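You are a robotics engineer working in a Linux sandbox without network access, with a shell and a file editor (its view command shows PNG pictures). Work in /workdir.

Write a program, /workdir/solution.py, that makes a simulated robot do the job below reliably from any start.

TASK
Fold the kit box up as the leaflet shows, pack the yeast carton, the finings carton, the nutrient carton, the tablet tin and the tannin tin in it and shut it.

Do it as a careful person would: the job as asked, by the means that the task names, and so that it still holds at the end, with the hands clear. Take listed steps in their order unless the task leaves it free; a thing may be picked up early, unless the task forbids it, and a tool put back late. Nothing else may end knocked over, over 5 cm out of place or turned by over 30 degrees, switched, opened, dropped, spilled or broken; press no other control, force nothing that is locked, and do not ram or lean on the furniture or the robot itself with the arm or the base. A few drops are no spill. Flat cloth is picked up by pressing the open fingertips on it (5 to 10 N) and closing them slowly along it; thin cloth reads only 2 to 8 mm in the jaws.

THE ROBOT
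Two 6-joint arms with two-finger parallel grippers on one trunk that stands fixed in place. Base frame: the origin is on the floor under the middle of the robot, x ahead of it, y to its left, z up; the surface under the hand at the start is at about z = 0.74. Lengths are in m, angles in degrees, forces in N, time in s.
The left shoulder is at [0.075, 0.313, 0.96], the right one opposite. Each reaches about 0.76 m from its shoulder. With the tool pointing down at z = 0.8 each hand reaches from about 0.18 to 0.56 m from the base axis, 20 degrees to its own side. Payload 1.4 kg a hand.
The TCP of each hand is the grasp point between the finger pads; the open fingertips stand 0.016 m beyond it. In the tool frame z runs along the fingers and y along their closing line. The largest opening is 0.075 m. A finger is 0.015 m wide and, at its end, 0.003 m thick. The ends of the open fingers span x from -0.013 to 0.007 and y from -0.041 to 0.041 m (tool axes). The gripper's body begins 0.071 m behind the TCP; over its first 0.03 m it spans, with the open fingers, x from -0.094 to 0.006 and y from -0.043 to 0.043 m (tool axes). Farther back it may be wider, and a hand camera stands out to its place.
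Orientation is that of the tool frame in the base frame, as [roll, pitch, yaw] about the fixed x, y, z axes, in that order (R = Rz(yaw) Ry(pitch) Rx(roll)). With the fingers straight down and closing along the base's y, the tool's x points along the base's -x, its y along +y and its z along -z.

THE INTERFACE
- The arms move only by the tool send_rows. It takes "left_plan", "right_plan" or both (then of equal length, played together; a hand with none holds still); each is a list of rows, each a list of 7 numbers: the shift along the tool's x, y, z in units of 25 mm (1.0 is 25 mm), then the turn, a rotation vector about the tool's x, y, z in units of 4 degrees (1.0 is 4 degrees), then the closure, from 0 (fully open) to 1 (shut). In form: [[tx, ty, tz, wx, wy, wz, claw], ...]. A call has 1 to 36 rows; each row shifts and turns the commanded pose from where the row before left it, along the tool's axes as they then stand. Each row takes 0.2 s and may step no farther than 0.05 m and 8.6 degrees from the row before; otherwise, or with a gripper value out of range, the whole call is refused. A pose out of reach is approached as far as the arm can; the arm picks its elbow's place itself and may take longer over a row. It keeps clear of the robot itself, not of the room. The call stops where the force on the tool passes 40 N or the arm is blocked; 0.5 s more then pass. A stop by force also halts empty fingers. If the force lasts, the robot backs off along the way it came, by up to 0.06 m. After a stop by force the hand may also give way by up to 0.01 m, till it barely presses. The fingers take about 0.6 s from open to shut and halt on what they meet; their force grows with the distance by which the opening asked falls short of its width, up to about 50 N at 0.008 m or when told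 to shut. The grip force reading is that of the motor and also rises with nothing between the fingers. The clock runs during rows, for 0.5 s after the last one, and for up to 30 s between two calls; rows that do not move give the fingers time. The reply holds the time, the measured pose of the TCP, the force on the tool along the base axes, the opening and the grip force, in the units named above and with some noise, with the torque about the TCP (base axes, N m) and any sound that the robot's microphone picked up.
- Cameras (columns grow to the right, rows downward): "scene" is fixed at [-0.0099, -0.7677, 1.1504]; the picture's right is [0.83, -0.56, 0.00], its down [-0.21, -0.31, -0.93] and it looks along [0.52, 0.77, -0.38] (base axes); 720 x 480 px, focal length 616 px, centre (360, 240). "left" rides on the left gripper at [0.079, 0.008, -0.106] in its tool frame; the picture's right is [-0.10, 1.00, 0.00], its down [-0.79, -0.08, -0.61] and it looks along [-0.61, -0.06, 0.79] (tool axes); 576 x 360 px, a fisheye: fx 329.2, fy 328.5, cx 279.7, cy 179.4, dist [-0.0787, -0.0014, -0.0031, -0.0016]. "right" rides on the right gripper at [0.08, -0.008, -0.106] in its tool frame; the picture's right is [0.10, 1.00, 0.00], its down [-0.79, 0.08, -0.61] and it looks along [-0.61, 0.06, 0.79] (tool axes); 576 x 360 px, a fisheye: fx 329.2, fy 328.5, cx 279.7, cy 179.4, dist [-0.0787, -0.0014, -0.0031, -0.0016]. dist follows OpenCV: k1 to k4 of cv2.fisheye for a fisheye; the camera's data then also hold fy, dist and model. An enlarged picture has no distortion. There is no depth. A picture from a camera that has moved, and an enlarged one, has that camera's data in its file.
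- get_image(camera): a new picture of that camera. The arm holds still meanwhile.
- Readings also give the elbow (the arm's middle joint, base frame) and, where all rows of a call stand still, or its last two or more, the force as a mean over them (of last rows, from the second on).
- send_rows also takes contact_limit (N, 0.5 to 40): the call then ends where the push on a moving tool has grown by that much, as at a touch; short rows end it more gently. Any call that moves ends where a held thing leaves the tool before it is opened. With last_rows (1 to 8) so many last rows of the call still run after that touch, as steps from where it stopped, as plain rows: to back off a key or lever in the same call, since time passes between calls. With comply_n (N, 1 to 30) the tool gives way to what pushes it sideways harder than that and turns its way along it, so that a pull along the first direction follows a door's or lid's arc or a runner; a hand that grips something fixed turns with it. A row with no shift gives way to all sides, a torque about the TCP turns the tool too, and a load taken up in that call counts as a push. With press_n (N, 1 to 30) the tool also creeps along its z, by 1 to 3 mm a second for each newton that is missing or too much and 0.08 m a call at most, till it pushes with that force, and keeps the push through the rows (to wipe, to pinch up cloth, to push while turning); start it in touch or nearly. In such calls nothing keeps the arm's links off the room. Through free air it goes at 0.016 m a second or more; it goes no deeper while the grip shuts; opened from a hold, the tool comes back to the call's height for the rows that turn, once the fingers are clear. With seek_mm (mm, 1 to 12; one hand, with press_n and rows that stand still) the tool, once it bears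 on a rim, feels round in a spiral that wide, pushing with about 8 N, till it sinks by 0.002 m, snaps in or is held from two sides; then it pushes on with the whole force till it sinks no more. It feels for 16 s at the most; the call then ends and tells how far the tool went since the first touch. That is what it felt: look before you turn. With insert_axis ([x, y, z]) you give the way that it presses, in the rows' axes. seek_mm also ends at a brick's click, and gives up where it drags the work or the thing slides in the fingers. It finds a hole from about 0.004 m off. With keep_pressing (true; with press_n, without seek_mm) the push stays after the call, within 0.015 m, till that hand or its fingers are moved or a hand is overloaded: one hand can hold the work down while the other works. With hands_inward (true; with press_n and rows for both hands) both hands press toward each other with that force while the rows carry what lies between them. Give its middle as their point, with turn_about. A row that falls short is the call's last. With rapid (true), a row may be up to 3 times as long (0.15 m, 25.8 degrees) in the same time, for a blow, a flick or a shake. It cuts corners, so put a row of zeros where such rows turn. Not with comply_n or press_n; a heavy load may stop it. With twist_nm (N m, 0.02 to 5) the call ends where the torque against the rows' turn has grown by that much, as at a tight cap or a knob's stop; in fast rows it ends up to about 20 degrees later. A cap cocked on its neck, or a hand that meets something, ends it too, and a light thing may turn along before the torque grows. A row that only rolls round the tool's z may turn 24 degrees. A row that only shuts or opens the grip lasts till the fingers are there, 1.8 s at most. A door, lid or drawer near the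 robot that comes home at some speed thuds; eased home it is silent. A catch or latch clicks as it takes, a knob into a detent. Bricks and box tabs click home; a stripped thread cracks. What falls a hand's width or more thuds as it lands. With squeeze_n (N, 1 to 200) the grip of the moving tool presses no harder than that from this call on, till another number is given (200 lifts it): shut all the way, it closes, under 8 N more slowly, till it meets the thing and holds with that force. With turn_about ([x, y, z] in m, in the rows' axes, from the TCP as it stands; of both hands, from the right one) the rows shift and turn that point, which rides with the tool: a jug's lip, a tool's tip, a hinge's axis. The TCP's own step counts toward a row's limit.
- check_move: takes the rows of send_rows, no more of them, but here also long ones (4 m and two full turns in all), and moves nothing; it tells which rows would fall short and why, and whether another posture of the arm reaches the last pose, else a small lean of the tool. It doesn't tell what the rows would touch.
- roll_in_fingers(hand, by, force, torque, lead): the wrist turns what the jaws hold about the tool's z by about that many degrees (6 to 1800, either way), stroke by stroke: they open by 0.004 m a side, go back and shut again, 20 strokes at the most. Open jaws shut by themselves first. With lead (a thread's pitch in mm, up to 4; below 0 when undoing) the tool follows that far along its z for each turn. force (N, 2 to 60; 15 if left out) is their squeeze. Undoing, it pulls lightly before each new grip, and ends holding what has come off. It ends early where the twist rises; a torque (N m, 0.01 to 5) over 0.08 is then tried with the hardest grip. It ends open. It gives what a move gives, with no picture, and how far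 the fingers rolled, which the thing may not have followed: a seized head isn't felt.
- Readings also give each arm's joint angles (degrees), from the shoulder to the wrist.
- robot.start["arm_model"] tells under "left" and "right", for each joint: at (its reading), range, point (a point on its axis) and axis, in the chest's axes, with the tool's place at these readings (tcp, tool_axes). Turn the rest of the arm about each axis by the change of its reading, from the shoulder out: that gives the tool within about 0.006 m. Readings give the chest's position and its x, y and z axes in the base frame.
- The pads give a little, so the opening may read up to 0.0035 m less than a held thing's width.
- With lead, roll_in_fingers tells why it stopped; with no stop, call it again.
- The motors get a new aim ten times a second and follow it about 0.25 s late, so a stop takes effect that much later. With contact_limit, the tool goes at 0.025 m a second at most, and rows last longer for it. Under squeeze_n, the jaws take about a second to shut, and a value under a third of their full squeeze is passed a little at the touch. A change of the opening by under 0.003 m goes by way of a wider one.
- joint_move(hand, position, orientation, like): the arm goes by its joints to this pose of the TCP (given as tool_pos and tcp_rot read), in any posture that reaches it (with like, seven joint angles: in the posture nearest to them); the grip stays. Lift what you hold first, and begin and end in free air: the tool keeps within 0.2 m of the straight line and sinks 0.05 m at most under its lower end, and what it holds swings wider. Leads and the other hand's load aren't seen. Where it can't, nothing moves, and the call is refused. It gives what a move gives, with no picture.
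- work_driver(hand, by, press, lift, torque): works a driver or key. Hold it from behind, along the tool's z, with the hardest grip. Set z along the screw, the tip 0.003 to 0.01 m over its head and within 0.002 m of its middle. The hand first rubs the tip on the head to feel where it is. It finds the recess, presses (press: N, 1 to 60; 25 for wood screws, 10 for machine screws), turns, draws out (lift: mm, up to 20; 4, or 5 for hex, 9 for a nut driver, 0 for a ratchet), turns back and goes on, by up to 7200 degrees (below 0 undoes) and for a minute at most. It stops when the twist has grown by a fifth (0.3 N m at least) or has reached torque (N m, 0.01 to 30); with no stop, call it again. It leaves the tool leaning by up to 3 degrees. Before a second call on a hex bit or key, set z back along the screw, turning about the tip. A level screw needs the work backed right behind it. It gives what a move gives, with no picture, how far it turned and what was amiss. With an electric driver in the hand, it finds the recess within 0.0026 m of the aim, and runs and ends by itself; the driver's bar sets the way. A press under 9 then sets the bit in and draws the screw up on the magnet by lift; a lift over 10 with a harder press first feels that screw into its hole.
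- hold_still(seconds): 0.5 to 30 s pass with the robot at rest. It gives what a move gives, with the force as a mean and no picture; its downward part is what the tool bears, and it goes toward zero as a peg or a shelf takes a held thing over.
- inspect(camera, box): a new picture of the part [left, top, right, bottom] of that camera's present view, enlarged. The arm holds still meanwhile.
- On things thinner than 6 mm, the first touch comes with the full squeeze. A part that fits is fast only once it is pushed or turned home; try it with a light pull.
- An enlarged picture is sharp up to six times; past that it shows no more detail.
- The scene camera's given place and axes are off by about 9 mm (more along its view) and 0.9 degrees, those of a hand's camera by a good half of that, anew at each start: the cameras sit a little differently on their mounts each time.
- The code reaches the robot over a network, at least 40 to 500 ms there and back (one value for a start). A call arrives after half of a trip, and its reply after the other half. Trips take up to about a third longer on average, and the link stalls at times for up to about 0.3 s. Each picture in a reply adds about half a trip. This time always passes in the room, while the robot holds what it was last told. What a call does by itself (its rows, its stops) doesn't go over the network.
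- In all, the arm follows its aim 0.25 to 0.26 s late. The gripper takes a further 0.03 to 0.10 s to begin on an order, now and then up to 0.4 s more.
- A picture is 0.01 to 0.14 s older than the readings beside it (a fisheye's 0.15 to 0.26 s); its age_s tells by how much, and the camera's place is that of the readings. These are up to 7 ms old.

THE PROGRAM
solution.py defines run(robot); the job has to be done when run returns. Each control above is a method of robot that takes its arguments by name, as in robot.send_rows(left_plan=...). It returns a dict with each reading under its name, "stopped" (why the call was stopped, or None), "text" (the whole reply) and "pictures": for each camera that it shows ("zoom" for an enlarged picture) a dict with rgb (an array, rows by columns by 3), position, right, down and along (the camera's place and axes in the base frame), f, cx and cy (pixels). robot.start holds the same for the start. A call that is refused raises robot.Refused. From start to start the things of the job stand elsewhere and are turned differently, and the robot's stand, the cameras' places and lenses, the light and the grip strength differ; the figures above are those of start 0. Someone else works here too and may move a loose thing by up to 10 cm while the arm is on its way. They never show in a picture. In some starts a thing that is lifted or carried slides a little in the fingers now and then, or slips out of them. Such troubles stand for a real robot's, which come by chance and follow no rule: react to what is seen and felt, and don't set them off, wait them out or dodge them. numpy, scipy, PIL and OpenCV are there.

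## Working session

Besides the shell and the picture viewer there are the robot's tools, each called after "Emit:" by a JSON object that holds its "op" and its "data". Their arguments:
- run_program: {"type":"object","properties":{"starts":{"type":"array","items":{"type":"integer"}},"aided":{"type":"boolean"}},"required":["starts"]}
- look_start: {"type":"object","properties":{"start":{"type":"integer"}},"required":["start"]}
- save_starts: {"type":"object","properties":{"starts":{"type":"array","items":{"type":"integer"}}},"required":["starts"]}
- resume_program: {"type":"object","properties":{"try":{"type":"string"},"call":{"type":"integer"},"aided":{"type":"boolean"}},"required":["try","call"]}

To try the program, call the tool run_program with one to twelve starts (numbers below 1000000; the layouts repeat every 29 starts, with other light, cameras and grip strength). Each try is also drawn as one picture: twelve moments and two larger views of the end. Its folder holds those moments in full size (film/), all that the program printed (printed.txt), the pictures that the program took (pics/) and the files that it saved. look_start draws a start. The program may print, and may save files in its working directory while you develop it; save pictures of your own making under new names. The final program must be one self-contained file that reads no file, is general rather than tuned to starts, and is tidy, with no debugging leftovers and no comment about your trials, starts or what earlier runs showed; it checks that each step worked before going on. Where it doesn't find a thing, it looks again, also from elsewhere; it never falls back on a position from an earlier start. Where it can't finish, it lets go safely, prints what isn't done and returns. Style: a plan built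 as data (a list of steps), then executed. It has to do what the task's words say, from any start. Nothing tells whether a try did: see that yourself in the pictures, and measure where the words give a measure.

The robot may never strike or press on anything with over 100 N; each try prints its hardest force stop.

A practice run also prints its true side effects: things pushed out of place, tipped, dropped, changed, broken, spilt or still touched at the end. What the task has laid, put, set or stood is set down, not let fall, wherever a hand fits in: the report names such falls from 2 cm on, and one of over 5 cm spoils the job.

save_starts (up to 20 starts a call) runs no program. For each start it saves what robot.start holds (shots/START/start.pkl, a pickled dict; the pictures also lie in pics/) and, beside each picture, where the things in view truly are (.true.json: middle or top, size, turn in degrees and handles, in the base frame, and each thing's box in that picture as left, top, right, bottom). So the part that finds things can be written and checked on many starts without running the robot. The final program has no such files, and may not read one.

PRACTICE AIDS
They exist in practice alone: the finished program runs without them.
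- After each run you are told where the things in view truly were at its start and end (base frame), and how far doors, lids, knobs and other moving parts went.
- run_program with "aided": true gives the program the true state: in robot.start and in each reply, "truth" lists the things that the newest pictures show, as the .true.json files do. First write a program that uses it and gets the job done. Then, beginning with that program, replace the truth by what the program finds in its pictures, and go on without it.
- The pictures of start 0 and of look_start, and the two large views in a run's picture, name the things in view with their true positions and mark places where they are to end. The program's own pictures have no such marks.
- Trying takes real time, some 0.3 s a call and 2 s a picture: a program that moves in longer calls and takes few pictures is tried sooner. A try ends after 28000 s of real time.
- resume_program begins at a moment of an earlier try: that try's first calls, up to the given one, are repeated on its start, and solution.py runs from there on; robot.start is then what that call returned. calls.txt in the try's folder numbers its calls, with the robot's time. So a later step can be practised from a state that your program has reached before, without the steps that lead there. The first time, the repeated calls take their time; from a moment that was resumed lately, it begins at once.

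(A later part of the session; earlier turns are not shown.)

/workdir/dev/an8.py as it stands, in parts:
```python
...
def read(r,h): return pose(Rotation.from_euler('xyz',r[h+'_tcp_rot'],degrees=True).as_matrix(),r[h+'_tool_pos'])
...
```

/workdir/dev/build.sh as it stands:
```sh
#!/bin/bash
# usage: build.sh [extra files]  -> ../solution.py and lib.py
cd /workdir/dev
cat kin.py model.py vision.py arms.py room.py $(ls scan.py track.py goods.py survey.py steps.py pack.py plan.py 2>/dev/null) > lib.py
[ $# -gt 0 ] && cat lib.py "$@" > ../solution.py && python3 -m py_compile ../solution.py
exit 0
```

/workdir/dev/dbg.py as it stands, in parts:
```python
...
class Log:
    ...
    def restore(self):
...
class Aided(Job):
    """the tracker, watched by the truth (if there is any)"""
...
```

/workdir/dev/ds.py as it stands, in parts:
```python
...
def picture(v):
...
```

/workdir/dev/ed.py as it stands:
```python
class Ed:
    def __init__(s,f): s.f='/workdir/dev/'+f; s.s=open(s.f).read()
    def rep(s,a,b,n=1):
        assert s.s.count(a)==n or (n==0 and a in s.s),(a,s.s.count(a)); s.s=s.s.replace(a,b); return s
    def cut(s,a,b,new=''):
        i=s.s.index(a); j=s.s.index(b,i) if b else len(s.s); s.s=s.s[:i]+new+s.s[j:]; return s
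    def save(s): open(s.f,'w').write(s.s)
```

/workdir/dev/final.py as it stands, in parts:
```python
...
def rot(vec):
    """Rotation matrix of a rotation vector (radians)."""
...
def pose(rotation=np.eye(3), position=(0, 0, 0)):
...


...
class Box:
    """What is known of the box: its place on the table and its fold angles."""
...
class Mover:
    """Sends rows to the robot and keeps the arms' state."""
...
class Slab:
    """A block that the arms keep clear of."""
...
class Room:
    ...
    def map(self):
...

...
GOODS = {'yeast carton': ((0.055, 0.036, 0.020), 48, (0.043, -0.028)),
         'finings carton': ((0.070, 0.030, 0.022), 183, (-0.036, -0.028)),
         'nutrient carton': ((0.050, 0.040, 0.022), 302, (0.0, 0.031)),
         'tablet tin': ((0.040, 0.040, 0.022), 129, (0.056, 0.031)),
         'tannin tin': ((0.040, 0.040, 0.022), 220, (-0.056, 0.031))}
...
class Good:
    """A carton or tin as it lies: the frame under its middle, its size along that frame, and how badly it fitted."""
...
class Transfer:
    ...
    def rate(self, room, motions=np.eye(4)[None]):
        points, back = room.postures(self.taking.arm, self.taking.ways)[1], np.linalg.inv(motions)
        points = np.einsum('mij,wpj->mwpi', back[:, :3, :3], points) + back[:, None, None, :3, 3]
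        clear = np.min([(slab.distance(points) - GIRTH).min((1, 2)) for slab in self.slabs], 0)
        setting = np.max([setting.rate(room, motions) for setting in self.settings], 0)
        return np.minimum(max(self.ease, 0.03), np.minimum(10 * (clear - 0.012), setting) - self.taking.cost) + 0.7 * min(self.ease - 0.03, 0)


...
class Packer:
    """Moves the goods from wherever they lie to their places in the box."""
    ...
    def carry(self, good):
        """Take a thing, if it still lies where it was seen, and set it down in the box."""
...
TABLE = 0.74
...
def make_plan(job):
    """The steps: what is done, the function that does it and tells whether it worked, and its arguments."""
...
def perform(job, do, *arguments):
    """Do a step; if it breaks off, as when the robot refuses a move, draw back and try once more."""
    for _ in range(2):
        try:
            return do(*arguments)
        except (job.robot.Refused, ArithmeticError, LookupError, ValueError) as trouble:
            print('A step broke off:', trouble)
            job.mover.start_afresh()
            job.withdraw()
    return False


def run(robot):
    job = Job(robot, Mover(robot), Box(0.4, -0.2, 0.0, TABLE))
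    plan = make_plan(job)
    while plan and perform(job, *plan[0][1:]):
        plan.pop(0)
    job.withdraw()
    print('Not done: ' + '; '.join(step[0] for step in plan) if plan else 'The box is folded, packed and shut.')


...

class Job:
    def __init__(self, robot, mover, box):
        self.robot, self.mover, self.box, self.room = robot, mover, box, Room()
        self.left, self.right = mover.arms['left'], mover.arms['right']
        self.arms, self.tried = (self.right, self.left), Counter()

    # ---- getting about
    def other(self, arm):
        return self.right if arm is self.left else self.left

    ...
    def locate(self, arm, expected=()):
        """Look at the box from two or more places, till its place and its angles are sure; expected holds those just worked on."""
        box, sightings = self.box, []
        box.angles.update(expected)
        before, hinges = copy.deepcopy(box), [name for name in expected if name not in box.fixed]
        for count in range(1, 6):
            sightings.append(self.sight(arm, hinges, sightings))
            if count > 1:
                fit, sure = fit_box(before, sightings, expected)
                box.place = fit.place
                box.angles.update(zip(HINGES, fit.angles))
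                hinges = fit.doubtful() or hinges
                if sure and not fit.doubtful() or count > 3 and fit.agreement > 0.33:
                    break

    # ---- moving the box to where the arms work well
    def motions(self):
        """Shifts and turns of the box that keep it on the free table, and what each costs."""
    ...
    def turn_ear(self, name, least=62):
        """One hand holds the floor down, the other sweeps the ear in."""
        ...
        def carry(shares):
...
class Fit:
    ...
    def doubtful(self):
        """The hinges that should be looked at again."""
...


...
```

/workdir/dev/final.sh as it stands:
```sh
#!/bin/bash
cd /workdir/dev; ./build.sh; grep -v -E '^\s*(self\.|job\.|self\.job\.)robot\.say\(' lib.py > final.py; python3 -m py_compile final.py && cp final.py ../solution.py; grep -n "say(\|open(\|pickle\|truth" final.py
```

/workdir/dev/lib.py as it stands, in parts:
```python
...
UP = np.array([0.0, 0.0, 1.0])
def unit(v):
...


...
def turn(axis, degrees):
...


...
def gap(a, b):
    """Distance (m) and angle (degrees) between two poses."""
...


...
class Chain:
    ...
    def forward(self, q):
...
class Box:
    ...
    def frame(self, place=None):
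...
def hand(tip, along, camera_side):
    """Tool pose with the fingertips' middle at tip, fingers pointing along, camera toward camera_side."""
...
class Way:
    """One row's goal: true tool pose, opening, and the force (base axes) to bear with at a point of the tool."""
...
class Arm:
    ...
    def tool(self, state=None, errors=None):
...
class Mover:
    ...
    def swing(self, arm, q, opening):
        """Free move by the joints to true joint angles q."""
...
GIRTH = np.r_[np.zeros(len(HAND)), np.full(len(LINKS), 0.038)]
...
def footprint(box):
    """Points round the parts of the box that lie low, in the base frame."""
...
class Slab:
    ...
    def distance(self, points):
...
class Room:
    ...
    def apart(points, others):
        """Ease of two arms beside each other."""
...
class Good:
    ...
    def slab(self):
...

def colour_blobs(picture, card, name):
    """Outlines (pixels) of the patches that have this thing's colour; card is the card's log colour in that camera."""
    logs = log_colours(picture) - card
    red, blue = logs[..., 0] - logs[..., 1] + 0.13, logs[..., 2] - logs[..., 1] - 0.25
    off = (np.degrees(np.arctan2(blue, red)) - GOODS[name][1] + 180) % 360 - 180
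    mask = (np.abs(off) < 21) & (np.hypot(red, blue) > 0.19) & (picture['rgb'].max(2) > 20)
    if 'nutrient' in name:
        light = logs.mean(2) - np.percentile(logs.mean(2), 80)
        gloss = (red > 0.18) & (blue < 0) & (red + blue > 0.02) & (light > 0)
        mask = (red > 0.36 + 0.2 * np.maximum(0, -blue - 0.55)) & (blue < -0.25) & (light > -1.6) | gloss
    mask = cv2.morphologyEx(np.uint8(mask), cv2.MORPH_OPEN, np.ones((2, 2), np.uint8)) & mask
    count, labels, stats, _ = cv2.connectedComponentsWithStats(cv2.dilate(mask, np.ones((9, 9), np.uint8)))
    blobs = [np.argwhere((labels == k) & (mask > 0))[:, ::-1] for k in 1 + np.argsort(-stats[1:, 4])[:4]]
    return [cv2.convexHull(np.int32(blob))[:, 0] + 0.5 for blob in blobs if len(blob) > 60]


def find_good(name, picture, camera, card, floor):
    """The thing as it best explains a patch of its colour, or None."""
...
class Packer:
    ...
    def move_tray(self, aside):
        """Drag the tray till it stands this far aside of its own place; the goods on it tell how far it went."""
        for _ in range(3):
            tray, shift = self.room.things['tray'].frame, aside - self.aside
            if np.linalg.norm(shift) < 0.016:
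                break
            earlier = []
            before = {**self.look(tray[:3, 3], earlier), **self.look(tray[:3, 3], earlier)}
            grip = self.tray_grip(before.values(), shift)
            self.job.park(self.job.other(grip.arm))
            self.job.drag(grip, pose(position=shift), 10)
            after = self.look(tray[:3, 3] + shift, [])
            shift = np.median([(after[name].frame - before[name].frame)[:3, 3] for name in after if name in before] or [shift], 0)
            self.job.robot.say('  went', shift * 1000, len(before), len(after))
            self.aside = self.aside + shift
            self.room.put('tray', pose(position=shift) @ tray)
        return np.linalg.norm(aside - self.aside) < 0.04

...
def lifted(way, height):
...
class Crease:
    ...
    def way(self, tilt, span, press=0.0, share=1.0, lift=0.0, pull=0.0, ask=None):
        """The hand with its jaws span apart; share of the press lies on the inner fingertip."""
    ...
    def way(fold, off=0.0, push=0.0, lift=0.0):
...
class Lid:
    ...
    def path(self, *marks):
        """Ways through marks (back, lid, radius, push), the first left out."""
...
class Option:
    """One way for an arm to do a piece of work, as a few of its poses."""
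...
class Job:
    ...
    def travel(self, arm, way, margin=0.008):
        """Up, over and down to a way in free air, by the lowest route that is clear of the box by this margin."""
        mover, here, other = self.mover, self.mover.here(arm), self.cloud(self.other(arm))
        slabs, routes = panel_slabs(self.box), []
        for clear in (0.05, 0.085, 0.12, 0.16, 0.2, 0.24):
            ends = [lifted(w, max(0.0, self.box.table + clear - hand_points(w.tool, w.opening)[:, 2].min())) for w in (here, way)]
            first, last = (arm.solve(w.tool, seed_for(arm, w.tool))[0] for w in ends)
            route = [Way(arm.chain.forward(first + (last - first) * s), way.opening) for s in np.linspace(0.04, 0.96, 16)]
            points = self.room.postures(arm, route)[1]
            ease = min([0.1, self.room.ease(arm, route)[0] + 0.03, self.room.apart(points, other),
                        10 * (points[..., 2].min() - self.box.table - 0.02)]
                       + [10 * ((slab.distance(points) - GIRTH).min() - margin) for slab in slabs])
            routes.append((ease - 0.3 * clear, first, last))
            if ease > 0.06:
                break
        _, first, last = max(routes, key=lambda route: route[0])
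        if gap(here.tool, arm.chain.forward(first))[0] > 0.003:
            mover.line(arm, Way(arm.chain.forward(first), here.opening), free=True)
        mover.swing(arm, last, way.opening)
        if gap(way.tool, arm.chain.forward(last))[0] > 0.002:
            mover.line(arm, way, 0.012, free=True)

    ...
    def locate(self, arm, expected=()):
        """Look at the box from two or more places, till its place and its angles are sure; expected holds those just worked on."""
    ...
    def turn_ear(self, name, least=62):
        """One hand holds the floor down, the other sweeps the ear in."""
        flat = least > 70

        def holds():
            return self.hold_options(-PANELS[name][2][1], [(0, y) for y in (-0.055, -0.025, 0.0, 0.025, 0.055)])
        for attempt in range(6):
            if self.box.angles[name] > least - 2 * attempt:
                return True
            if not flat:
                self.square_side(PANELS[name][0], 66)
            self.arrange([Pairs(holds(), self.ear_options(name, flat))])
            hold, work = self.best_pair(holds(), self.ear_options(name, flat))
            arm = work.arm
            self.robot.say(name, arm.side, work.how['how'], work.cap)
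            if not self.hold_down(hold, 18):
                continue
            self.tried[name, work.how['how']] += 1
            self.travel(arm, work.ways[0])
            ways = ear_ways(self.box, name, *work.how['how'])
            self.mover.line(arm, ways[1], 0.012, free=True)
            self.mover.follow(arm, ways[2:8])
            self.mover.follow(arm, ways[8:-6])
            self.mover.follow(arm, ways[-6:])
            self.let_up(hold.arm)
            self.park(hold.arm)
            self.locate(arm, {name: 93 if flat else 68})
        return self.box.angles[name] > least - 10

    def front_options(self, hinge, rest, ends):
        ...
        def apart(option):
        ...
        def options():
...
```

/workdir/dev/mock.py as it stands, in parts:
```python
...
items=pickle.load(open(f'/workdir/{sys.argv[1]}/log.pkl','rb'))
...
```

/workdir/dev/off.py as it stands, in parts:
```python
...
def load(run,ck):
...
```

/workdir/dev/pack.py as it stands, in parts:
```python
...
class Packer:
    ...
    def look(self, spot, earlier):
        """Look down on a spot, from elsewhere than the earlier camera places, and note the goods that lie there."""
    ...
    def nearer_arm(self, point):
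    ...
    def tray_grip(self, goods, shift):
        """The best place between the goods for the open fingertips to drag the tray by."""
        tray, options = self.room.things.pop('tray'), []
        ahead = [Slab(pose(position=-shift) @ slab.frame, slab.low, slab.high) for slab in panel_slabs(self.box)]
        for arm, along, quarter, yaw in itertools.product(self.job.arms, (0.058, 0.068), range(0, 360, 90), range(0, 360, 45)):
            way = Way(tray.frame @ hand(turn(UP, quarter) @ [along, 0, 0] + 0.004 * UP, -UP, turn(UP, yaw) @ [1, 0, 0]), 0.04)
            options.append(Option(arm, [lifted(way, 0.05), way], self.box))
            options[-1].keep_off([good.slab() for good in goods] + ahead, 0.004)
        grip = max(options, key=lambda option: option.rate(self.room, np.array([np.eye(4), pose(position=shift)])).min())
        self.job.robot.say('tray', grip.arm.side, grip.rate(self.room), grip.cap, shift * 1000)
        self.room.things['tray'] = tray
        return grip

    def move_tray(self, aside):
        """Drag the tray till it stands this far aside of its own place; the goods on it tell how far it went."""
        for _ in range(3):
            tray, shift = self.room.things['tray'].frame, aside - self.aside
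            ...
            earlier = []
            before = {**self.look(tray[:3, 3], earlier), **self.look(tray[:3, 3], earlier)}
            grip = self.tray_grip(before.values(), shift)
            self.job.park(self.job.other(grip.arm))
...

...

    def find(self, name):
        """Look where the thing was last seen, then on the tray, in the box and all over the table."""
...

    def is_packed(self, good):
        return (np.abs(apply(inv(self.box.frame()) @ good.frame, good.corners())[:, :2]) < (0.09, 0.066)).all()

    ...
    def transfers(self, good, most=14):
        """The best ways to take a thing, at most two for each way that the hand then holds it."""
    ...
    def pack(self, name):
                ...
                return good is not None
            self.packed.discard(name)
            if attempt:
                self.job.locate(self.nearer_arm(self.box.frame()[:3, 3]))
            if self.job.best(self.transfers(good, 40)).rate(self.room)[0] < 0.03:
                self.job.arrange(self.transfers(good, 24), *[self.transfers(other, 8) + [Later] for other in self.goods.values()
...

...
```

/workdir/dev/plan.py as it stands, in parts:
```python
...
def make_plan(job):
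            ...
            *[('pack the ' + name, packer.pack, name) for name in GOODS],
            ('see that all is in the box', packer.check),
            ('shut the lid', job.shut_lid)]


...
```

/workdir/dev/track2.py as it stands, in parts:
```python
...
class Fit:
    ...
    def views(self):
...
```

View /tmp/m.png

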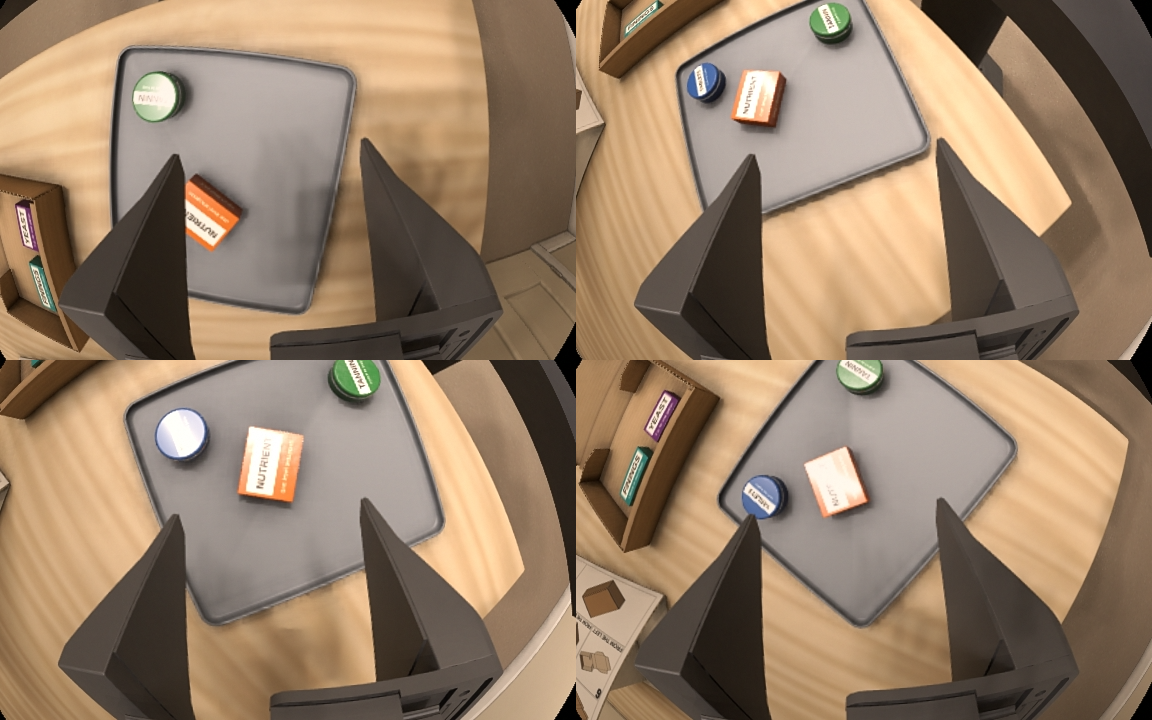

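```bash
cd /workdir/dev; cp goods.py goods_v19.py; cp lib.py lib19.py; python3 - <<'EOF'
from ed import Ed
e=Ed('goods.py')
e.rep('''def colour_blobs(picture''','''def glaring_blobs(picture, logs, seeds):
    """Small patches round these seeds that stand out from a grey ground as warmer or white: an orange thing in a glare."""
    blobs = []
    for least in (-0.7, -0.5, -0.3):
        mask = np.uint8((logs[..., 0] - logs[..., 2] > least) | (picture['rgb'].min(2) > 215))
        count, labels, stats, _ = cv2.connectedComponentsWithStats(cv2.morphologyEx(mask, cv2.MORPH_OPEN, np.ones((2, 2), np.uint8)))
        held = np.bincount(labels[seeds], minlength=count)[1:] * (stats[1:, 4] < 25000)
        if held.max(initial=0) > 20:
            blobs.append(np.argwhere(labels == 1 + held.argmax())[:, ::-1])
    return blobs


def colour_blobs(picture''')
e.rep('''    return [cv2.convexHull''','''    if 'nutrient' in name:
        blobs += glaring_blobs(picture, logs, (mask > 0) | (red > 0.3) & (blue < -0.25) & (light > -0.6))
    return [cv2.convexHull''')
e.save()
e=Ed('steps.py')
e.rep('''            ease = min([0.1, self.room.ease(arm, route)[0] + 0.03, self.room.apart(points, other),
                        10 * (points[..., 2].min() - self.box.table - 0.02)]
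                       + [10 * ((slab.distance(points) - GIRTH).min() - margin) for slab in slabs])
            routes.append((ease - 0.3 * clear, first, last))
''','''            nearest = min([1.0] + [(slab.distance(points) - GIRTH).min() for slab in slabs])
            ease = min(0.1, self.room.ease(arm, route)[0] + 0.03, self.room.apart(points, other),
                       10 * (points[..., 2].min() - self.box.table - 0.02), 10 * (nearest - margin))
            routes.append((ease - 0.3 * clear - np.interp(nearest, [0.0, 0.005], [0.25, 0.0]), first, last))
''')
e.rep('''        mover.swing(arm, last, way.opening)
        if gap''','''        for _ in range(3):
            if mover.swing(arm, last, way.opening) != 'out of reach' or gap(arm.tool(), arm.chain.forward(last))[0] < 0.04:
                break
        if gap''')
e.rep('''        """One hand holds the floor down, the other sweeps the ear in."""
        flat = least > 70
''','''        """One hand holds the floor down, the other sweeps the ear in; an ear that is to be pressed home is pressed once at least."""
        flat = due = least > 70
''')
e.rep("if self.box.angles[name] > least - 2 * attempt:\n                return True\n            if not flat:","if self.box.angles[name] > least - 2 * attempt and not due:\n                return True\n            if not flat:")
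e.rep("""            self.locate(arm, {name: 93 if flat else 68})
""","""            self.locate(arm, {name: 93 if flat else 68})
            due = False
""")
e.save()
EOF
./build.sh; cat > /tmp/ev.py <<'EOF'
import sys,json,pickle,glob,numpy as np; sys.path.insert(0,'/workdir/dev')
import lib,lib19
from PIL import Image
for s in sys.argv[1:]:
    d=f'/workdir/runs/087_start{s}'; it=pickle.load(open(d+'/log.pkl','rb')); ck=pickle.load(open(d+'/ck_s17.pkl','rb'))
    G=[(k,i) for k,i in enumerate(it) if i[0]=='get_image']; fs=sorted(glob.glob(d+'/pics/*.png'),key=lambda f:int(f.split('/')[-1].split('_')[0]))[-len(G):]
    out=[]
    for (k,i),f in [x for x in zip(G,fs) if x[0][0]>ck['n']][:22]:
        side=i[1]['camera']; t=[t for t in i[2].get('truth',[]) if t['name']=='nutrient carton']
        p=json.load(open(f[:-3]+'json')); p['rgb']=np.array(Image.open(f).convert('RGB')); o=[]
        for L in (lib19,lib):
            g=L.find_good('nutrient carton',p,i[3]['arms'][side]['camera'],ck['arms'][side]['card'],ck['box']['table']+.003)
            o.append('-' if g is None or g.misfit>.0065 else f"{g.misfit*1000:.1f}/"+(f"{np.linalg.norm(g.frame[:2,3]-t[0]['centre'][:2])*1000:.0f}" if t else '?'))
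        if o[0]!=o[1]: out.append(f'{k}:{o[0]}>{o[1]}')
    print(s,*out)
EOF
(timeout 40 python3 /tmp/ev.py 63 44 48 54 > /tmp/a.txt 2>&1 &  timeout 40 python3 /tmp/ev.py 55 57 66 68 > /tmp/b.txt 2>&1; wait); cat /tmp/a.txt /tmp/b.txt
grep -A1 "STEP 10\|STEP 11\|STEP 16" ../runs/087_start50/trace.txt | head -0; grep -B1 "STEP 11\|STEP 16" ../runs/087_start50/trace.txt | grep -o "back ear.: [0-9.]*"
for s in 44 48 54 55 56 57 66 68; do grep -B1 "^# err\|^# GROSS" ../runs/087_start$s/trace.txt | grep "^# fit" | awk '{print $3}' | sort -n | head -2 | xargs; done | xargs
python3 - <<'EOF'
import glob,pickle,numpy as np,re
D={}
for d in glob.glob('/workdir/runs/07[345]_start*')+glob.glob('/workdir/runs/087_start*'):
    n=int(d.split('start')[1])%29
    if n in D: continue
    try: T=pickle.load(open(d+'/log.pkl','rb'))[0][2]['truth']
    except Exception: continue
    g=[t['centre'] for t in T if t['name'].endswith(('carton',' tin'))]
    if g: D[n]=round(max(min(np.hypot(c[0]-.075,c[1]-y) for y in (.313,-.313)) for c in g),3)
print(sorted((float(v),k) for k,v in D.items())[-8:],len(D))
EOF
```

```text
63 797:1.7/18>1.1/16 852:3.0/16>0.5/16 871:->0.4/18 873:->0.5/18 875:->0.9/18 889:5.8/26>2.2/21
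44 951:2.1/19>0.4/19 953:2.3/20>0.9/20 1021:2.5/23>0.8/23 1023:2.8/23>2.1/27
48 737:->0.8/10 747:2.3/3>0.6/3 777:->2.1/6 779:3.2/5>1.8/6 799:3.0/6>1.3/6 804:->0.8/6 806:1.6/7>0.8/6 810:1.2/4>0.3/5
54 762:1.6/2>0.4/3 777:->4.9/14 779:1.2/4>0.6/3 798:1.6/3>0.4/3 818:1.4/2>0.4/2
55 894:1.9/14>0.3/14 905:2.7/15>1.1/14 938:4.0/23>3.4/20 962:1.5/16>0.3/17
57 672:2.9/10>1.0/10 693:2.1/12>0.8/11 711:2.6/10>0.6/10 732:2.2/12>0.4/12 734:2.0/13>0.7/13
66 794:->5.6/29 816:2.7/12>0.7/11 823:4.4/13>3.8/13 842:3.2/14>1.3/13 847:2.0/10>0.6/9 849:1.8/11>0.5/11
68 962:2.0/5>0.3/5 964:2.1/5>0.8/5 972:1.9/5>0.3/5 974:2.8/6>0.4/5 1017:1.9/5>0.3/6 1033:4.1/3>3.0/2
back ear+: 68.6
back ear-: 80.7
back ear+: 93.7
back ear-: 80.2
0.42 0.43 0.39 0.41 0.44 0.44 0.39 0.41 0.41 0.42 0.45 0.46 0.37 0.42 0.42 0.44
[(0.55, 11), (0.555, 9), (0.562, 28), (0.563, 21), (0.579, 15), (0.587, 7), (0.587, 19), (0.613, 17)] 28
```

```bash
cd /workdir/dev; python3 - <<'EOF'
from ed import Ed
e=Ed('pack.py')
e.rep('''        for arm, along, quarter, yaw in itertools.product(self.job.arms, (0.058, 0.068), range(0, 360, 90), range(0, 360, 45)):
            way = Way(tray.frame @ hand(turn(UP, quarter) @ [along, 0, 0] + 0.004 * UP, -UP, turn(UP, yaw) @ [1, 0, 0]), 0.04)
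            options.append(Option(arm, [lifted(way, 0.05), way], self.box))
''','''        for arm, along, quarter, yaw, lean in itertools.product(self.job.arms, (0.058, 0.068), range(0, 360, 90), range(0, 360, 45), (0, 20, -20)):
            slant = turn(UP, yaw) @ turn([0, 1, 0], lean)
            way = Way(tray.frame @ hand(turn(UP, quarter) @ [along, 0, 0] + (0.006 if lean else 0.004) * UP, slant @ -UP, slant @ [1, 0, 0]), 0.04)
            options.append(Option(arm, [lifted(way, 0.05), way], self.box, (), abs(lean) / 400))
''')
e.rep('''            before = {**self.look(tray[:3, 3], earlier), **self.look(tray[:3, 3], earlier)}
''','''            seen = {**self.look(tray[:3, 3], earlier), **self.look(tray[:3, 3], earlier)}
            before = {name: good for name, good in seen.items() if self.is_on_tray(good)}
''')
e.rep('''    def find(self, name):''','''    def draw_near(self, good):
        """Drag the tray toward the shoulder if a thing on it is out of easy reach and the box is not in the way; tells whether it did."""
        spot, tray = good.frame[:3, 3], self.room.things['tray']
        inward = (self.nearer_arm(spot).chain.points[0] - spot) * [1, 1, 0]
        shift = 0.06 * unit(inward)
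        far = np.linalg.norm(inward) > 0.575 and max(transfer.ease for transfer in self.transfers(good)) < -0.03
        if not far or np.linalg.norm(self.aside) > 0.04 or not self.is_on_tray(good) or tray.distance(footprint(self.box) - shift).min() < 0.005:
            return False
        self.move_tray(self.aside + shift)
        return True

    def find(self, name):''')
e.rep('''    def is_packed(self, good):''','''    def is_on_tray(self, good):
        return self.room.things['tray'].distance(good.frame[None, :3, 3])[0] < 0.01

    def is_packed(self, good):''')
e.rep('''            self.packed.discard(name)
''','''            self.packed.discard(name)
            if self.draw_near(good):
                continue
''')
e.save()
e=Ed('plan.py')
e.rep('''            ('see that all is in the box', packer.check),
''','''            ('see that all is in the box', packer.check),
            ('leave the empty tray in its place', packer.move_tray, np.zeros(3)),
''')
e.save()
EOF
./build.sh; sed -n '/^class Sighting/,$p' track.py | cut -c1-200 | head -190; cat > /tmp/fx.py <<'EOF'
EOF
```

```text
class Sighting:
    """A hand camera's picture, as maps of how plainly an edge of each direction shows; own and other are points on the two arms."""

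    def __init__(self, picture, camera, own, other):
        self.lens, self.camera = picture, camera
        logs = np.log(picture['rgb'].astype(np.float32) + 6)
        light, redness = logs.mean(2), logs[..., 0] + 0.45 * logs[..., 2] - 1.45 * logs[..., 1]
        self.step, self.line, self.rim = (np.array([cv2.filter2D(image, -1, kernels[k]) for kernels in FILTERS])
                                          for k, image in enumerate((light, light, redness)))
        robot, other = np.zeros(light.shape, np.uint8), apply(inv(camera), other)
        for finger in (own[:len(HAND)][HAND_OPENS[:, 1] * side > 0] for side in (1, -1)):
            cv2.fillConvexPoly(robot, cv2.convexHull(np.int32(project(picture, apply(inv(camera), finger)))), 1)
        for pixel, point, girth in zip(project(picture, other), other, GIRTH):
            if np.abs(pixel).max() < 2000:
                cv2.circle(robot, tuple(map(int, pixel)), int(picture['f'] * max(girth, 0.016) / np.linalg.norm(point)), 1, -1)
        self.free = cv2.dilate(robot, np.ones((15, 15), np.uint8)) == 0
        self.free[:4] = self.free[300:] = self.free[:, :4] = self.free[:, -4:] = False
        plain = np.maximum(np.abs(self.step), self.line)
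        layers = np.concatenate([plain, np.maximum(plain, self.rim), np.maximum(plain, -self.rim)])
        self.fine, self.coarse = (np.array([self.spread(layer, size, blur) for layer in layers]) for size, blur in ((3, 0.8), (5, 1.3)))

    def spread(self, layer, size, blur):
        """A layer at half size, widened to forgive small misses, less what the clutter round each spot would give."""
        def widened(image, width):
            return cv2.dilate(image, np.ones((width, width), np.uint8))
        layer, free = widened(layer, 2)[1::2, 1::2] ** 2, self.free[::2, ::2]
        layer = free * layer / (layer + 1)
        layer = cv2.GaussianBlur((widened(layer, size) + widened(layer, size - 2)) / 2, (0, 0), blur)
        return free * (layer - 0.8 * cv2.blur(layer, (21, 21)) - 0.05)

    def cells(self, pixels):
        u, v = np.moveaxis(np.clip(pixels, 0, np.subtract(self.free.shape[::-1], 1)).astype(int), -1, 0)
        return v, u

    def marks(self, back, middle, along, out):
        """For marks, carried by back into the camera's frame: their cells, their direction, on which side the card lies, and their size."""
        middle, along = apply(back, middle), along @ back[:3, :3].T
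        pixels = project(self.lens, middle)
        tangent = project(self.lens, middle + 0.001 * along) - pixels
        direction = np.rint(np.arctan2(tangent[..., 1], tangent[..., 0]) * DIRECTIONS / np.pi).astype(int) % (2 * DIRECTIONS)
        side = ((np.cross(along, out @ back[:3, :3].T) * middle).sum(-1) > 0) == (direction < DIRECTIONS)
        return self.cells(pixels), direction % DIRECTIONS, side, np.minimum(np.hypot(tangent[..., 0], tangent[..., 1]), 1.0)

    def scores(self, maps, back, middle, along, out, cut):
        """How much the picture speaks for each mark, and how much that counts."""
        (v, u), direction, side, size = self.marks(back, middle, along, out)
        return maps[direction + DIRECTIONS * cut * (1 + side), v // 2, u // 2], size * self.free[v, u]

    def measure(self, frame, camera, shape, reach):
        """Where the edges show: which marks, the ways across them, how far off they lie and how plainly they show."""
        back = inv(camera) @ frame
        cells, direction, side, size = self.marks(back, shape.middle[0], shape.along[0], shape.out[0])
        use = np.flatnonzero(self.free[cells] & (shape.shown(frame, camera[:3, 3])[0] > 0) & (size > 0.35))
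        middle, out, normal, lines = shape.middle[0, use], shape.out[0, use], shape.normal[0, use], MARK_LINE[use]
        sight = middle - inv(back)[:3, 3]
        across = np.cross(shape.along[0, use], sight)
        across *= (np.where((across * out).sum(1) < 0, -1, 1) / np.linalg.norm(across, axis=1))[:, None]
        corner = normal - np.tan(np.radians(np.minimum(shape.fold[0, use], 100)) / 2)[:, None] * out
        rim = CARD / 2 * np.where(lines, -np.sign((sight * normal).sum(1)) * (across * corner).sum(1), np.abs((across * normal).sum(1)))
        offsets = np.arange(-reach - STEP, reach + 1.5 * STEP, STEP)

        def profile(layers, shift):
            points = middle[:, None] + (offsets + shift[:, None])[..., None] * across[:, None]
            return layers[(direction[use, None], *self.cells(project(self.lens, apply(back, points))))]
        answer = (np.abs(profile(self.step, rim)) + np.maximum(0, profile(self.line, rim * lines))
                  + np.maximum(0, profile(self.rim, rim) * (np.where(side[use], -1, 1) * ~lines)[:, None]))
        offset, weight = peaks(offsets, gaussian_filter1d(np.sqrt(answer + 0.01), 1.0, mode='nearest') / 1.6, reach, 0.4)
        return use, across, offset, weight ** 2


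class Fit:
    """A guess at the box's place and angles, improved against some sightings; worked names the hinges that may have gone far."""

    def __init__(self, box, sightings, worked, move=0.0):
        self.box, self.sightings, self.cameras = box, sightings, [sighting.camera for sighting in sightings]
        self.place, self.angles = box.place + move, np.array([box.angles[name] for name in HINGES], float)
        self.worked = [name for name in HINGES if name in worked and name not in box.fixed]
        self.expected, self.loose = self.angles.copy(), np.isin(HINGES, self.worked)
        self.steady = ~CARRIED[self.loose].any(0)
        self.agreement, self.doubt, self.leads = 0.0, None, {}

    def moves(self, reach, turned, step):
        """Likely changes of the place, by all marks and by those that the work has not moved."""
        shape, grid = Shapes(self.angles), np.arange(-reach, reach + 1e-6, step)
        shifts = np.array([(x, y, 0) for x in grid for y in grid if np.hypot(x, y) < 1.1 * reach])
        yaws = np.radians(np.arange(-turned, turned + 0.1, 3))
        scores = np.zeros((2, len(yaws), len(shifts)))
        for sighting in self.sightings:
            shown = shape.shown(self.box.frame(), sighting.camera[:3, 3])[0]
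            use = np.flatnonzero(shown)[::2]
            for k, yaw in enumerate(yaws):
                frame = self.box.frame(self.place + (0, 0, yaw))
                each, size = sighting.scores(sighting.coarse, inv(sighting.camera) @ frame, shape.middle[0, use] + (shifts @ frame[:3, :3])[:, None],
                                             shape.along[0, use], shape.out[0, use], ~MARK_LINE[use])
                scores[:, k] += each * size @ shown[use], each * size @ (shown * self.steady)[use]
        moves, found = (shifts + yaws[:, None, None] * UP).reshape(-1, 3), []
        for score in scores.reshape(2, -1) - 25 * place_gap(moves):
            top = score.max()
            for _ in range(3):
                move = moves[score.argmax()]
                if score.max() >= top - 0.2 * abs(top) and all(place_gap(move - other) > 0.009 for other in found):
                    found.append(move)
                score[place_gap(moves - move) < 0.014] = -np.inf
        return found

    def worth(self, angles):
        """How well each of these sets of angles explains the pictures, less a toll for what is unexpected."""
        shapes, frame = Shapes(angles), self.box.frame(self.place)
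        total = -np.abs(shapes.angles - self.expected) @ np.where(self.loose, 0.04, 0.12) - 50 * place_gap(self.place - self.box.place)
        for sighting, camera in zip(self.sightings, self.cameras):
            back = inv(camera) @ frame
            each, size = sighting.scores(sighting.fine, back, shapes.middle, shapes.along, shapes.out, ~MARK_LINE)
            odds = np.where(shapes.bold(inv(back)[:3, 3]), np.clip(2.2 * (each - 0.17), -0.45, 0.6), np.clip(2.8 * (each - 0.04), -0.3, 0.4))
            total += (odds * size * shapes.shown(frame, camera[:3, 3])).sum(1)
        return total

    def scan(self, name, against=None):
        """Try one hinge through its range, turning another back by as much; returns the best angle's lead over its rivals."""
        k = HINGES.index(name)
        values = np.r_[self.angles[k], np.arange(0, 190, 3) - self.box.angles['inner'] if name == 'top' else np.arange(-3, 136, 3)]
        angles = np.tile(self.angles, (len(values), 1))
        angles[:, k] = values
        if against:
            other = HINGES.index(against)
            angles[:, other] -= values - self.angles[k]
            angles = angles[angles[:, other] >= min(-6, self.angles[other])]
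        worth = self.worth(angles)
        self.angles = angles[np.argmax(worth)]
        return worth.max() - worth[np.abs(angles[:, k] - self.angles[k]) > 10].max(initial=0)

    def refine(self, reaches, marks):
        """Least squares on the edges found near these marks; each camera may be a little off."""
        count, start = 3 + len(HINGES), np.r_[self.place, self.angles]
        moved = self.loose | (np.abs(self.angles - self.expected) > 4)
        spread = np.select([np.isin(HINGES, list(self.box.fixed)), moved, self.expected < 3], [0.1, 15, 0.7], 4)
        spread = np.r_[0.02, 0.02, 0.15, spread, np.tile(np.repeat([0.0015, 0.005], 3), len(self.sightings))]
        for reach in reaches:
            shape, frame, parts, nudges = Shapes(self.angles), self.box.frame(self.place), [], []
            for k, (sighting, camera) in enumerate(zip(self.sightings, self.cameras)):
                use, across, offset, weight = sighting.measure(frame, camera, shape, reach)
                middle, outward, rows = apply(frame, shape.middle[0, use]), across @ frame[:3, :3].T, np.zeros((len(use), len(spread)))
                rows[:, :count] = np.c_[outward[:, :2], np.cross(middle - frame[:3, 3], outward)[:, 2], (shape.swings()[use] * across[:, None]).sum(-1)]
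                rows[:, count + 6 * k:count + 6 * k + 6] = -np.c_[outward, np.cross(middle - camera[:3, 3], outward)]
                parts.append((rows * spread, offset, weight * marks[use]))
                nudges += [(camera - sighting.camera)[:3, 3], rotvec(camera[:3, :3] @ sighting.camera[:3, :3].T)]
            rows, offsets, weights = (np.concatenate(part) for part in zip(*parts))
            off, change = np.hstack([np.r_[self.place, self.angles] - start, *nudges]) / spread, np.zeros(len(spread))
            for _ in range(4):
                trust = weights / (1 + ((offsets - rows @ change) / (0.35 * reach)) ** 2) / 0.0018 ** 2
                normal = rows.T @ (trust[:, None] * rows) + np.eye(len(spread))
                change = np.linalg.solve(normal, rows.T @ (trust * offsets) - off)
            self.agreement = ((np.abs(offsets - rows @ change) < 0.0015) & (weights > 0)).sum() / max(len(weights), 200)
            self.doubt, change = np.sqrt(np.diag(np.linalg.inv(normal))) * spread, change * spread
            self.place, self.angles = self.place + change[:3], self.angles + change[3:count]
            self.cameras = [nudged(camera, nudge) for camera, nudge in zip(self.cameras, change[count:].reshape(-1, 6))]

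    def settle(self):
        """Find the worked hinges' angles at this place; returns the fit's worth."""
        self.refine((0.006, 0.004), self.steady)
        for name in self.worked:
            self.scan(name)
        for name, child in CHAINS:
            for step in ((name, child), (child,), (name,)) if name in self.worked and child in self.worked else ():
                self.scan(*step)
        self.refine((0.004, 0.003), MARK_PANEL >= 0)
        return self.worth(self.angles)[0]

    def review(self):
        """Try every hinge that stands or was worked, as the hands may have met more than they meant to."""
        names = [name for name in HINGES if name in self.worked or self.box.angles[name] > 8 and name not in self.box.fixed]
        for _ in range(2):
            before = self.angles
            self.leads = {name: self.scan(name) for name in names}
            for pair in CHAINS:
                if set(pair) <= set(names) and set(pair) & set(self.worked):
                    self.scan(*pair)
            if np.abs(self.angles - before).max() < 4:
                self.angles = before
                break
            self.refine((0.004, 0.003), MARK_PANEL >= 0)

    def doubtful(self):
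        """The hinges that should be looked at again."""
        changed = np.abs(self.angles - self.expected) > 8
        return [name for k, name in enumerate(HINGES) if name in self.leads and (self.loose[k] or changed[k])
                and (self.leads[name] < (2.5 if self.loose[k] else 8) or self.doubt[3 + k] > 3)]


def fit_box(box, sightings, worked):
    """The best fit to the sightings, and whether its place is sure; the box is sought farther off if it is not near its last place."""
```

```bash
cd /workdir/dev; sed -n '/^def fit_box/,/^def view_worth/p' track.py | cut -c1-200 | head -30; cat > /tmp/t_pack.py <<'EOF'


def run(robot):
    import time
    began, send = time.time(), Mover.play
    def capped(self, steps, **options):
        if time.time() - began > 470:
            raise SystemExit('time cap of this partial test')
        return send(self, steps, **options)
    Mover.play = capped
    job = Job(robot, Mover(robot), Box(0.4, -0.2, 0.0, TABLE))
    plan = make_plan(job)
    packer = plan[2][1].__self__
    for step in plan[:2] + [(name, packer.pack, name) for name in ('tannin tin', 'nutrient carton')] + [plan[-2]]:
        print(step[0], perform(job, *step[1:]), np.round(packer.aside, 3), round(time.time() - began))
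    raise RuntimeError('partial test: two goods laid on the flat blank only')
EOF
./final.sh; cat final.py /tmp/t_pack.py > ../solution.py
```

```text
def fit_box(box, sightings, worked):
    """The best fit to the sightings, and whether its place is sure; the box is sought farther off if it is not near its last place."""
    fits = []
    for search in ((0.045, 12, 0.005), (0.126, 39, 0.006)):
        fits += [(fit.settle(), fit) for fit in (Fit(box, sightings, worked, move) for move in Fit(box, sightings, worked).moves(*search))]
        worth, best = max(fits, key=lambda pair: pair[0])
        if best.agreement > 0.36:
            break
    rival = max([other for other, fit in fits if place_gap(fit.place - best.place) > 0.006], default=0)
    best.review()
    return best, best.agreement > 0.39 and rival < 0.88 * worth and best.doubt[:2].max() < 0.002
```

Emit:
{"op": "run_program", "data": {"starts": [46,63]}}

```text
start 46: the program crashed; ended at 224 s after 106 calls; force stops 0; side effects: none; picture: runs/088_start46/film.png
truly, at the start (base frame, m): kit box middle [0.462, -0.195, 0.741], turned -180.0 degrees; yeast carton middle [0.547, 0.346, 0.754], turned 20.0 degrees; kit box inside top [0.462, -0.196, 0.743], turned -180.0 degrees; finings carton middle [0.611, 0.292, 0.755], turned 20.0 degrees; nutrient carton middle [0.595, 0.21, 0.755], turned 20.0 degrees; tablet tin middle [0.636, 0.377, 0.755], turned 20.0 degrees; tannin tin middle [0.684, 0.242, 0.755], turned 20.0 degrees; kit box right front ear middle [0.335, -0.088, 0.741], turned to -0.0 degrees (shut 90.0, open 0.0); kit box right side middle [0.336, -0.195, 0.741], turned to 0.0 degrees (shut 90.0, open 0.0); kit box inner wall middle [0.461, -0.033, 0.741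], turned to -0.0 degrees (shut 90.0, open 0.0); kit box wall top middle [0.461, -0.06, 0.741], turned to -0.0 degrees (shut 90.0, open 0.0); kit box front wall middle [0.461, -0.088, 0.741], turned to -0.0 degrees (shut 90.0, open 0.0); kit box right back ear middle [0.337, -0.301, 0.741], turned to 0.0 degrees (shut 90.0, open 0.0); goods tray middle [0.611, 0.292, 0.746], turned 20.0 degrees; kit box left front ear middle [0.587, -0.086, 0.741], turned to -0.0 degrees (shut 90.0, open 0.0); kit box back wall middle [0.463, -0.301, 0.741], turned to -0.0 degrees (shut 90.0, open 0.0)
truly, at the end (base frame, m): kit box middle [0.462, -0.195, 0.741], turned -180.0 degrees; yeast carton middle [0.548, 0.341, 0.754], turned 23.0 degrees; kit box inside top [0.462, -0.196, 0.743], turned -180.0 degrees; finings carton middle [0.616, 0.292, 0.755], turned 23.0 degrees; nutrient carton middle [0.606, 0.209, 0.755], turned 23.0 degrees; tablet tin middle [0.635, 0.379, 0.755], turned 23.0 degrees; tannin tin middle [0.692, 0.246, 0.755], turned 23.0 degrees; goods tray middle [0.616, 0.292, 0.746], turned 23.0 degrees; kit box right lid wing middle [0.347, -0.406, 0.741], turned to 0.0 degrees (shut 90.0, open 0.0); kit box lid flap middle [0.464, -0.498, 0.741], turned to 0.0 degrees (shut 90.0, open 0.0); kit box lid middle [0.463, -0.402, 0.741], turned to 0.0 degrees (shut 90.0, open 0.0); kit box right back ear middle [0.337, -0.301, 0.741], turned to 0.0 degrees (shut 90.0, open 0.0); kit box back wall middle [0.463, -0.301, 0.741], turned to -0.0 degrees (shut 90.0, open 0.0); kit box inner wall middle [0.461, -0.033, 0.741], turned to -0.0 degrees (shut 90.0, open 0.0); kit box left lid wing middle [0.579, -0.404, 0.741], turned to 0.0 degrees (shut 90.0, open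 0.0); kit box right side middle [0.336, -0.195, 0.741], turned to 0.0 degrees (shut 90.0, open 0.0)
truly, parts that move: kit box right front ear turns from 90 (shut) to 0 (open) degrees: -0 at the start, -0 to -0 on the way, -0 at the end; kit box right side turns from 90 (shut) to 0 (open) degrees: 0 at the start, 0 to 0 on the way, 0 at the end; kit box inner wall turns from 90 (shut) to 0 (open) degrees: -0 at the start, -0 to -0 on the way, -0 at the end; kit box wall top turns from 90 (shut) to 0 (open) degrees: -0 at the start, -0 to -0 on the way, -0 at the end; kit box front wall turns from 90 (shut) to 0 (open) degrees: -0 at the start, -0 to -0 on the way, -0 at the end; kit box right back ear turns from 90 (shut) to 0 (open) degrees: 0 at the start, 0 to 0 on the way, 0 at the end; kit box left front ear turns from 90 (shut) to 0 (open) degrees: -0 at the start, -0 to -0 on the way, -0 at the end; kit box back wall turns from 90 (shut) to 0 (open) degrees: -0 at the start, -0 to -0 on the way, -0 at the end
find the flat blank True [0. 0. 0.] 6
calibrate the arms and map the table True [0. 0. 0.] 146
A step broke off: zero-size array to reduction operation minimum which has no identity
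A step broke off: zero-size array to reduction operation minimum which has no identity
tannin tin False [-0.057  0.009  0.   ] 215
A step broke off: zero-size array to reduction operation minimum which has no identity
A step broke off: zero-size array to reduction operation minimum which has no identity
nutrient carton False [-0.057  0.009  0.   ] 236
leave the empty tray in its place True [0.005 0.003 0.   ] 269
Traceback (most recent call last):
  File "solution.py", line 3003, in run
    raise RuntimeError('partial test: two goods laid on the flat blank only')
RuntimeError: partial test: two goods laid on the flat blank only

start 63: the program crashed; ended at 168 s after 79 calls; force stops 0; side effects: none; picture: runs/088_start63/film.png
truly, at the start (base frame, m): kit box middle [0.402, -0.283, 0.741], turned 177.0 degrees; yeast carton middle [0.449, 0.094, 0.754], turned -105.0 degrees; kit box inside top [0.402, -0.285, 0.743], turned 177.0 degrees; finings carton middle [0.369, 0.073, 0.755], turned -105.0 degrees; nutrient carton middle [0.311, 0.132, 0.755], turned -105.0 degrees; tablet tin middle [0.425, 0.004, 0.755], turned -105.0 degrees; tannin tin middle [0.286, 0.042, 0.755], turned -105.0 degrees; kit box right front ear middle [0.283, -0.168, 0.741], turned to -0.0 degrees (shut 90.0, open 0.0); kit box front wall middle [0.408, -0.177, 0.741], turned to -0.0 degrees (shut 90.0, open 0.0); kit box right side middle [0.276, -0.275, 0.741], turned to 0.0 degrees (shut 90.0, open 0.0); kit box wall top middle [0.41, -0.149, 0.741], turned to -0.0 degrees (shut 90.0, open 0.0); kit box inner wall middle [0.412, -0.122, 0.741], turned to -0.0 degrees (shut 90.0, open 0.0); kit box right back ear middle [0.27, -0.381, 0.741], turned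 to 0.0 degrees (shut 90.0, open 0.0); kit box back wall middle [0.396, -0.389, 0.741], turned to -0.0 degrees (shut 90.0, open 0.0); kit box left front ear middle [0.534, -0.183, 0.741], turned to -0.0 degrees (shut 90.0, open 0.0); kit box left side middle [0.528, -0.29, 0.741], turned to 0.0 degrees (shut 90.0, open 0.0)
truly, at the end (base frame, m): kit box middle [0.402, -0.283, 0.741], turned 177.0 degrees; yeast carton middle [0.449, 0.094, 0.754], turned -105.0 degrees; kit box inside top [0.402, -0.285, 0.743], turned 177.0 degrees; finings carton middle [0.369, 0.073, 0.755], turned -105.0 degrees; nutrient carton middle [0.311, 0.132, 0.755], turned -105.0 degrees; tablet tin middle [0.425, 0.004, 0.755], turned -105.0 degrees; tannin tin middle [0.286, 0.042, 0.755], turned -105.0 degrees; kit box right lid wing middle [0.274, -0.486, 0.741], turned to 0.0 degrees (shut 90.0, open 0.0); kit box lid middle [0.39, -0.49, 0.741], turned to 0.0 degrees (shut 90.0, open 0.0); kit box lid flap middle [0.384, -0.586, 0.741], turned to 0.0 degrees (shut 90.0, open 0.0); kit box right back ear middle [0.27, -0.381, 0.741], turned to 0.0 degrees (shut 90.0, open 0.0); kit box back wall middle [0.396, -0.389, 0.741], turned to -0.0 degrees (shut 90.0, open 0.0); kit box left lid wing middle [0.505, -0.5, 0.741], turned to 0.0 degrees (shut 90.0, open 0.0); kit box right side middle [0.276, -0.275, 0.741], turned to 0.0 degrees (shut 90.0, open 0.0); kit box left back ear middle [0.521, -0.396, 0.741], turned to 0.0 degrees (shut 90.0, open 0.0); kit box left side middle [0.528, -0.29, 0.741], turned to 0.0 degrees (shut 90.0, open 0.0)
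truly, parts that move: kit box right front ear turns from 90 (shut) to 0 (open) degrees: -0 at the start, -0 to -0 on the way, -0 at the end; kit box front wall turns from 90 (shut) to 0 (open) degrees: -0 at the start, -0 to -0 on the way, -0 at the end; kit box right side turns from 90 (shut) to 0 (open) degrees: 0 at the start, 0 to 0 on the way, 0 at the end; kit box wall top turns from 90 (shut) to 0 (open) degrees: -0 at the start, -0 to -0 on the way, -0 at the end; kit box inner wall turns from 90 (shut) to 0 (open) degrees: -0 at the start, -0 to -0 on the way, -0 at the end; kit box right back ear turns from 90 (shut) to 0 (open) degrees: 0 at the start, 0 to 0 on the way, 0 at the end; kit box back wall turns from 90 (shut) to 0 (open) degrees: -0 at the start, -0 to -0 on the way, -0 at the end; kit box left front ear turns from 90 (shut) to 0 (open) degrees: -0 at the start, -0 to -0 on the way, -0 at the end
find the flat blank True [0. 0. 0.] 5
calibrate the arms and map the table True [0. 0. 0.] 156
A step broke off: zero-size array to reduction operation minimum which has no identity
A step broke off: zero-size array to reduction operation minimum which has no identity
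tannin tin False [0. 0. 0.] 184
A step broke off: zero-size array to reduction operation minimum which has no identity
A step broke off: zero-size array to reduction operation minimum which has no identity
nutrient carton False [0. 0. 0.] 202
leave the empty tray in its place True [0. 0. 0.] 202
Traceback (most recent call last):
  File "solution.py", line 3003, in run
    raise RuntimeError('partial test: two goods laid on the flat blank only')
RuntimeError: partial test: two goods laid on the flat blank only
```

```bash
cd /workdir/dev; cp final.py ../solution.py
```

```text
(no output)
```

```bash
cd /workdir/dev; python3 - <<'EOF'
from ed import Ed
e=Ed('pack.py')
e.rep("for slab in self.slabs], 0)\n","for slab in self.slabs], 0, initial=1.0)\n")
e.save()
e=Ed('steps.py')
e.rep('''class Job:
''','''class Lost(Exception):
    """The box shows in none of the views."""


class Job:
''')
e.rep('''                if sure and not fit.doubtful() or count > 3 and fit.agreement > 0.33:
                    break
''','''                if sure and not fit.doubtful() or count > 3 and fit.agreement > 0.33:
                    return
        if fit.agreement < 0.18:
            raise Lost
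''')
e.save()
e=Ed('plan.py')
e.rep('''        except (job.robot.Refused''','''        except Lost:
            print('The box is not to be found near its last place.')
            break
        except (job.robot.Refused''')
e.save()
EOF
cat > /tmp/d2.py <<'EOF'
def run(robot):
    import traceback
    global find_good
    robot=Log(robot); mv,box=robot.restore(); job=robot.job=Aided(robot,mv,box)
    d=robot.roomstate; job.room.table,job.room.edge=d['table'],d['edge']; job.room.things={k:Slab(*v) for k,v in d['things'].items()}; job.room.map()
    T={t['name']:t for t in robot.truth}
    find_good=lambda name,*a: Good(name,pose(rot([0,0,np.radians(T[name]['yaw'])]),[*T[name]['centre'][:2],.743]),np.array(GOODS[name][0]),0.001)
    p=Packer(job)
    def go(n,f):
        try: print(n,f(),robot.n)
        except Exception: print(n,traceback.format_exc()[-900:])
    go('ear',lambda:job.turn_ear('back ear-',82))
    go('find',lambda:p.find('tannin tin') is not None)
    go('near',lambda:[(n,p.draw_near(p.goods[n])) for n in ('nutrient carton','tannin tin')])
    go('carry',lambda:p.carry(p.goods['nutrient carton']))
EOF
n=$(./ck.sh runs/087_start46 s17|awk '{print $4}'); ./build.sh dbg.py state.py /tmp/d2.py; timeout 40 python3 -u mock.py runs/087_start46 $n
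python3 - <<'EOF'
s=open('/tmp/t_pack.py').read().replace('> 470','> 400')
s=s.replace("""    for step in plan[:2] + [(name, packer.pack, name) for name in ('tannin tin', 'nutrient carton')] + [plan[-2]]:
""","""    perform(job, *plan[0][1:])
    packing = min(np.linalg.norm(job.box.place[:2] - p) for p in np.array([(0.462, -0.195), (0.39, -0.29)])) < 0.035
    for step in plan[1:2] + [(name, packer.pack, name) for name in ('tannin tin', 'nutrient carton')] + [plan[-2]] if packing else plan[1:]:
""")
open('/tmp/t_pack.py','w').write(s)
EOF
./final.sh; cat final.py /tmp/t_pack.py > ../solution.py; python3 -m py_compile ../solution.py
```

```text
ear True 721
find True 726
near [('nutrient carton', False), ('tannin tin', True)] 762
carry None 769
mock calls 53
```

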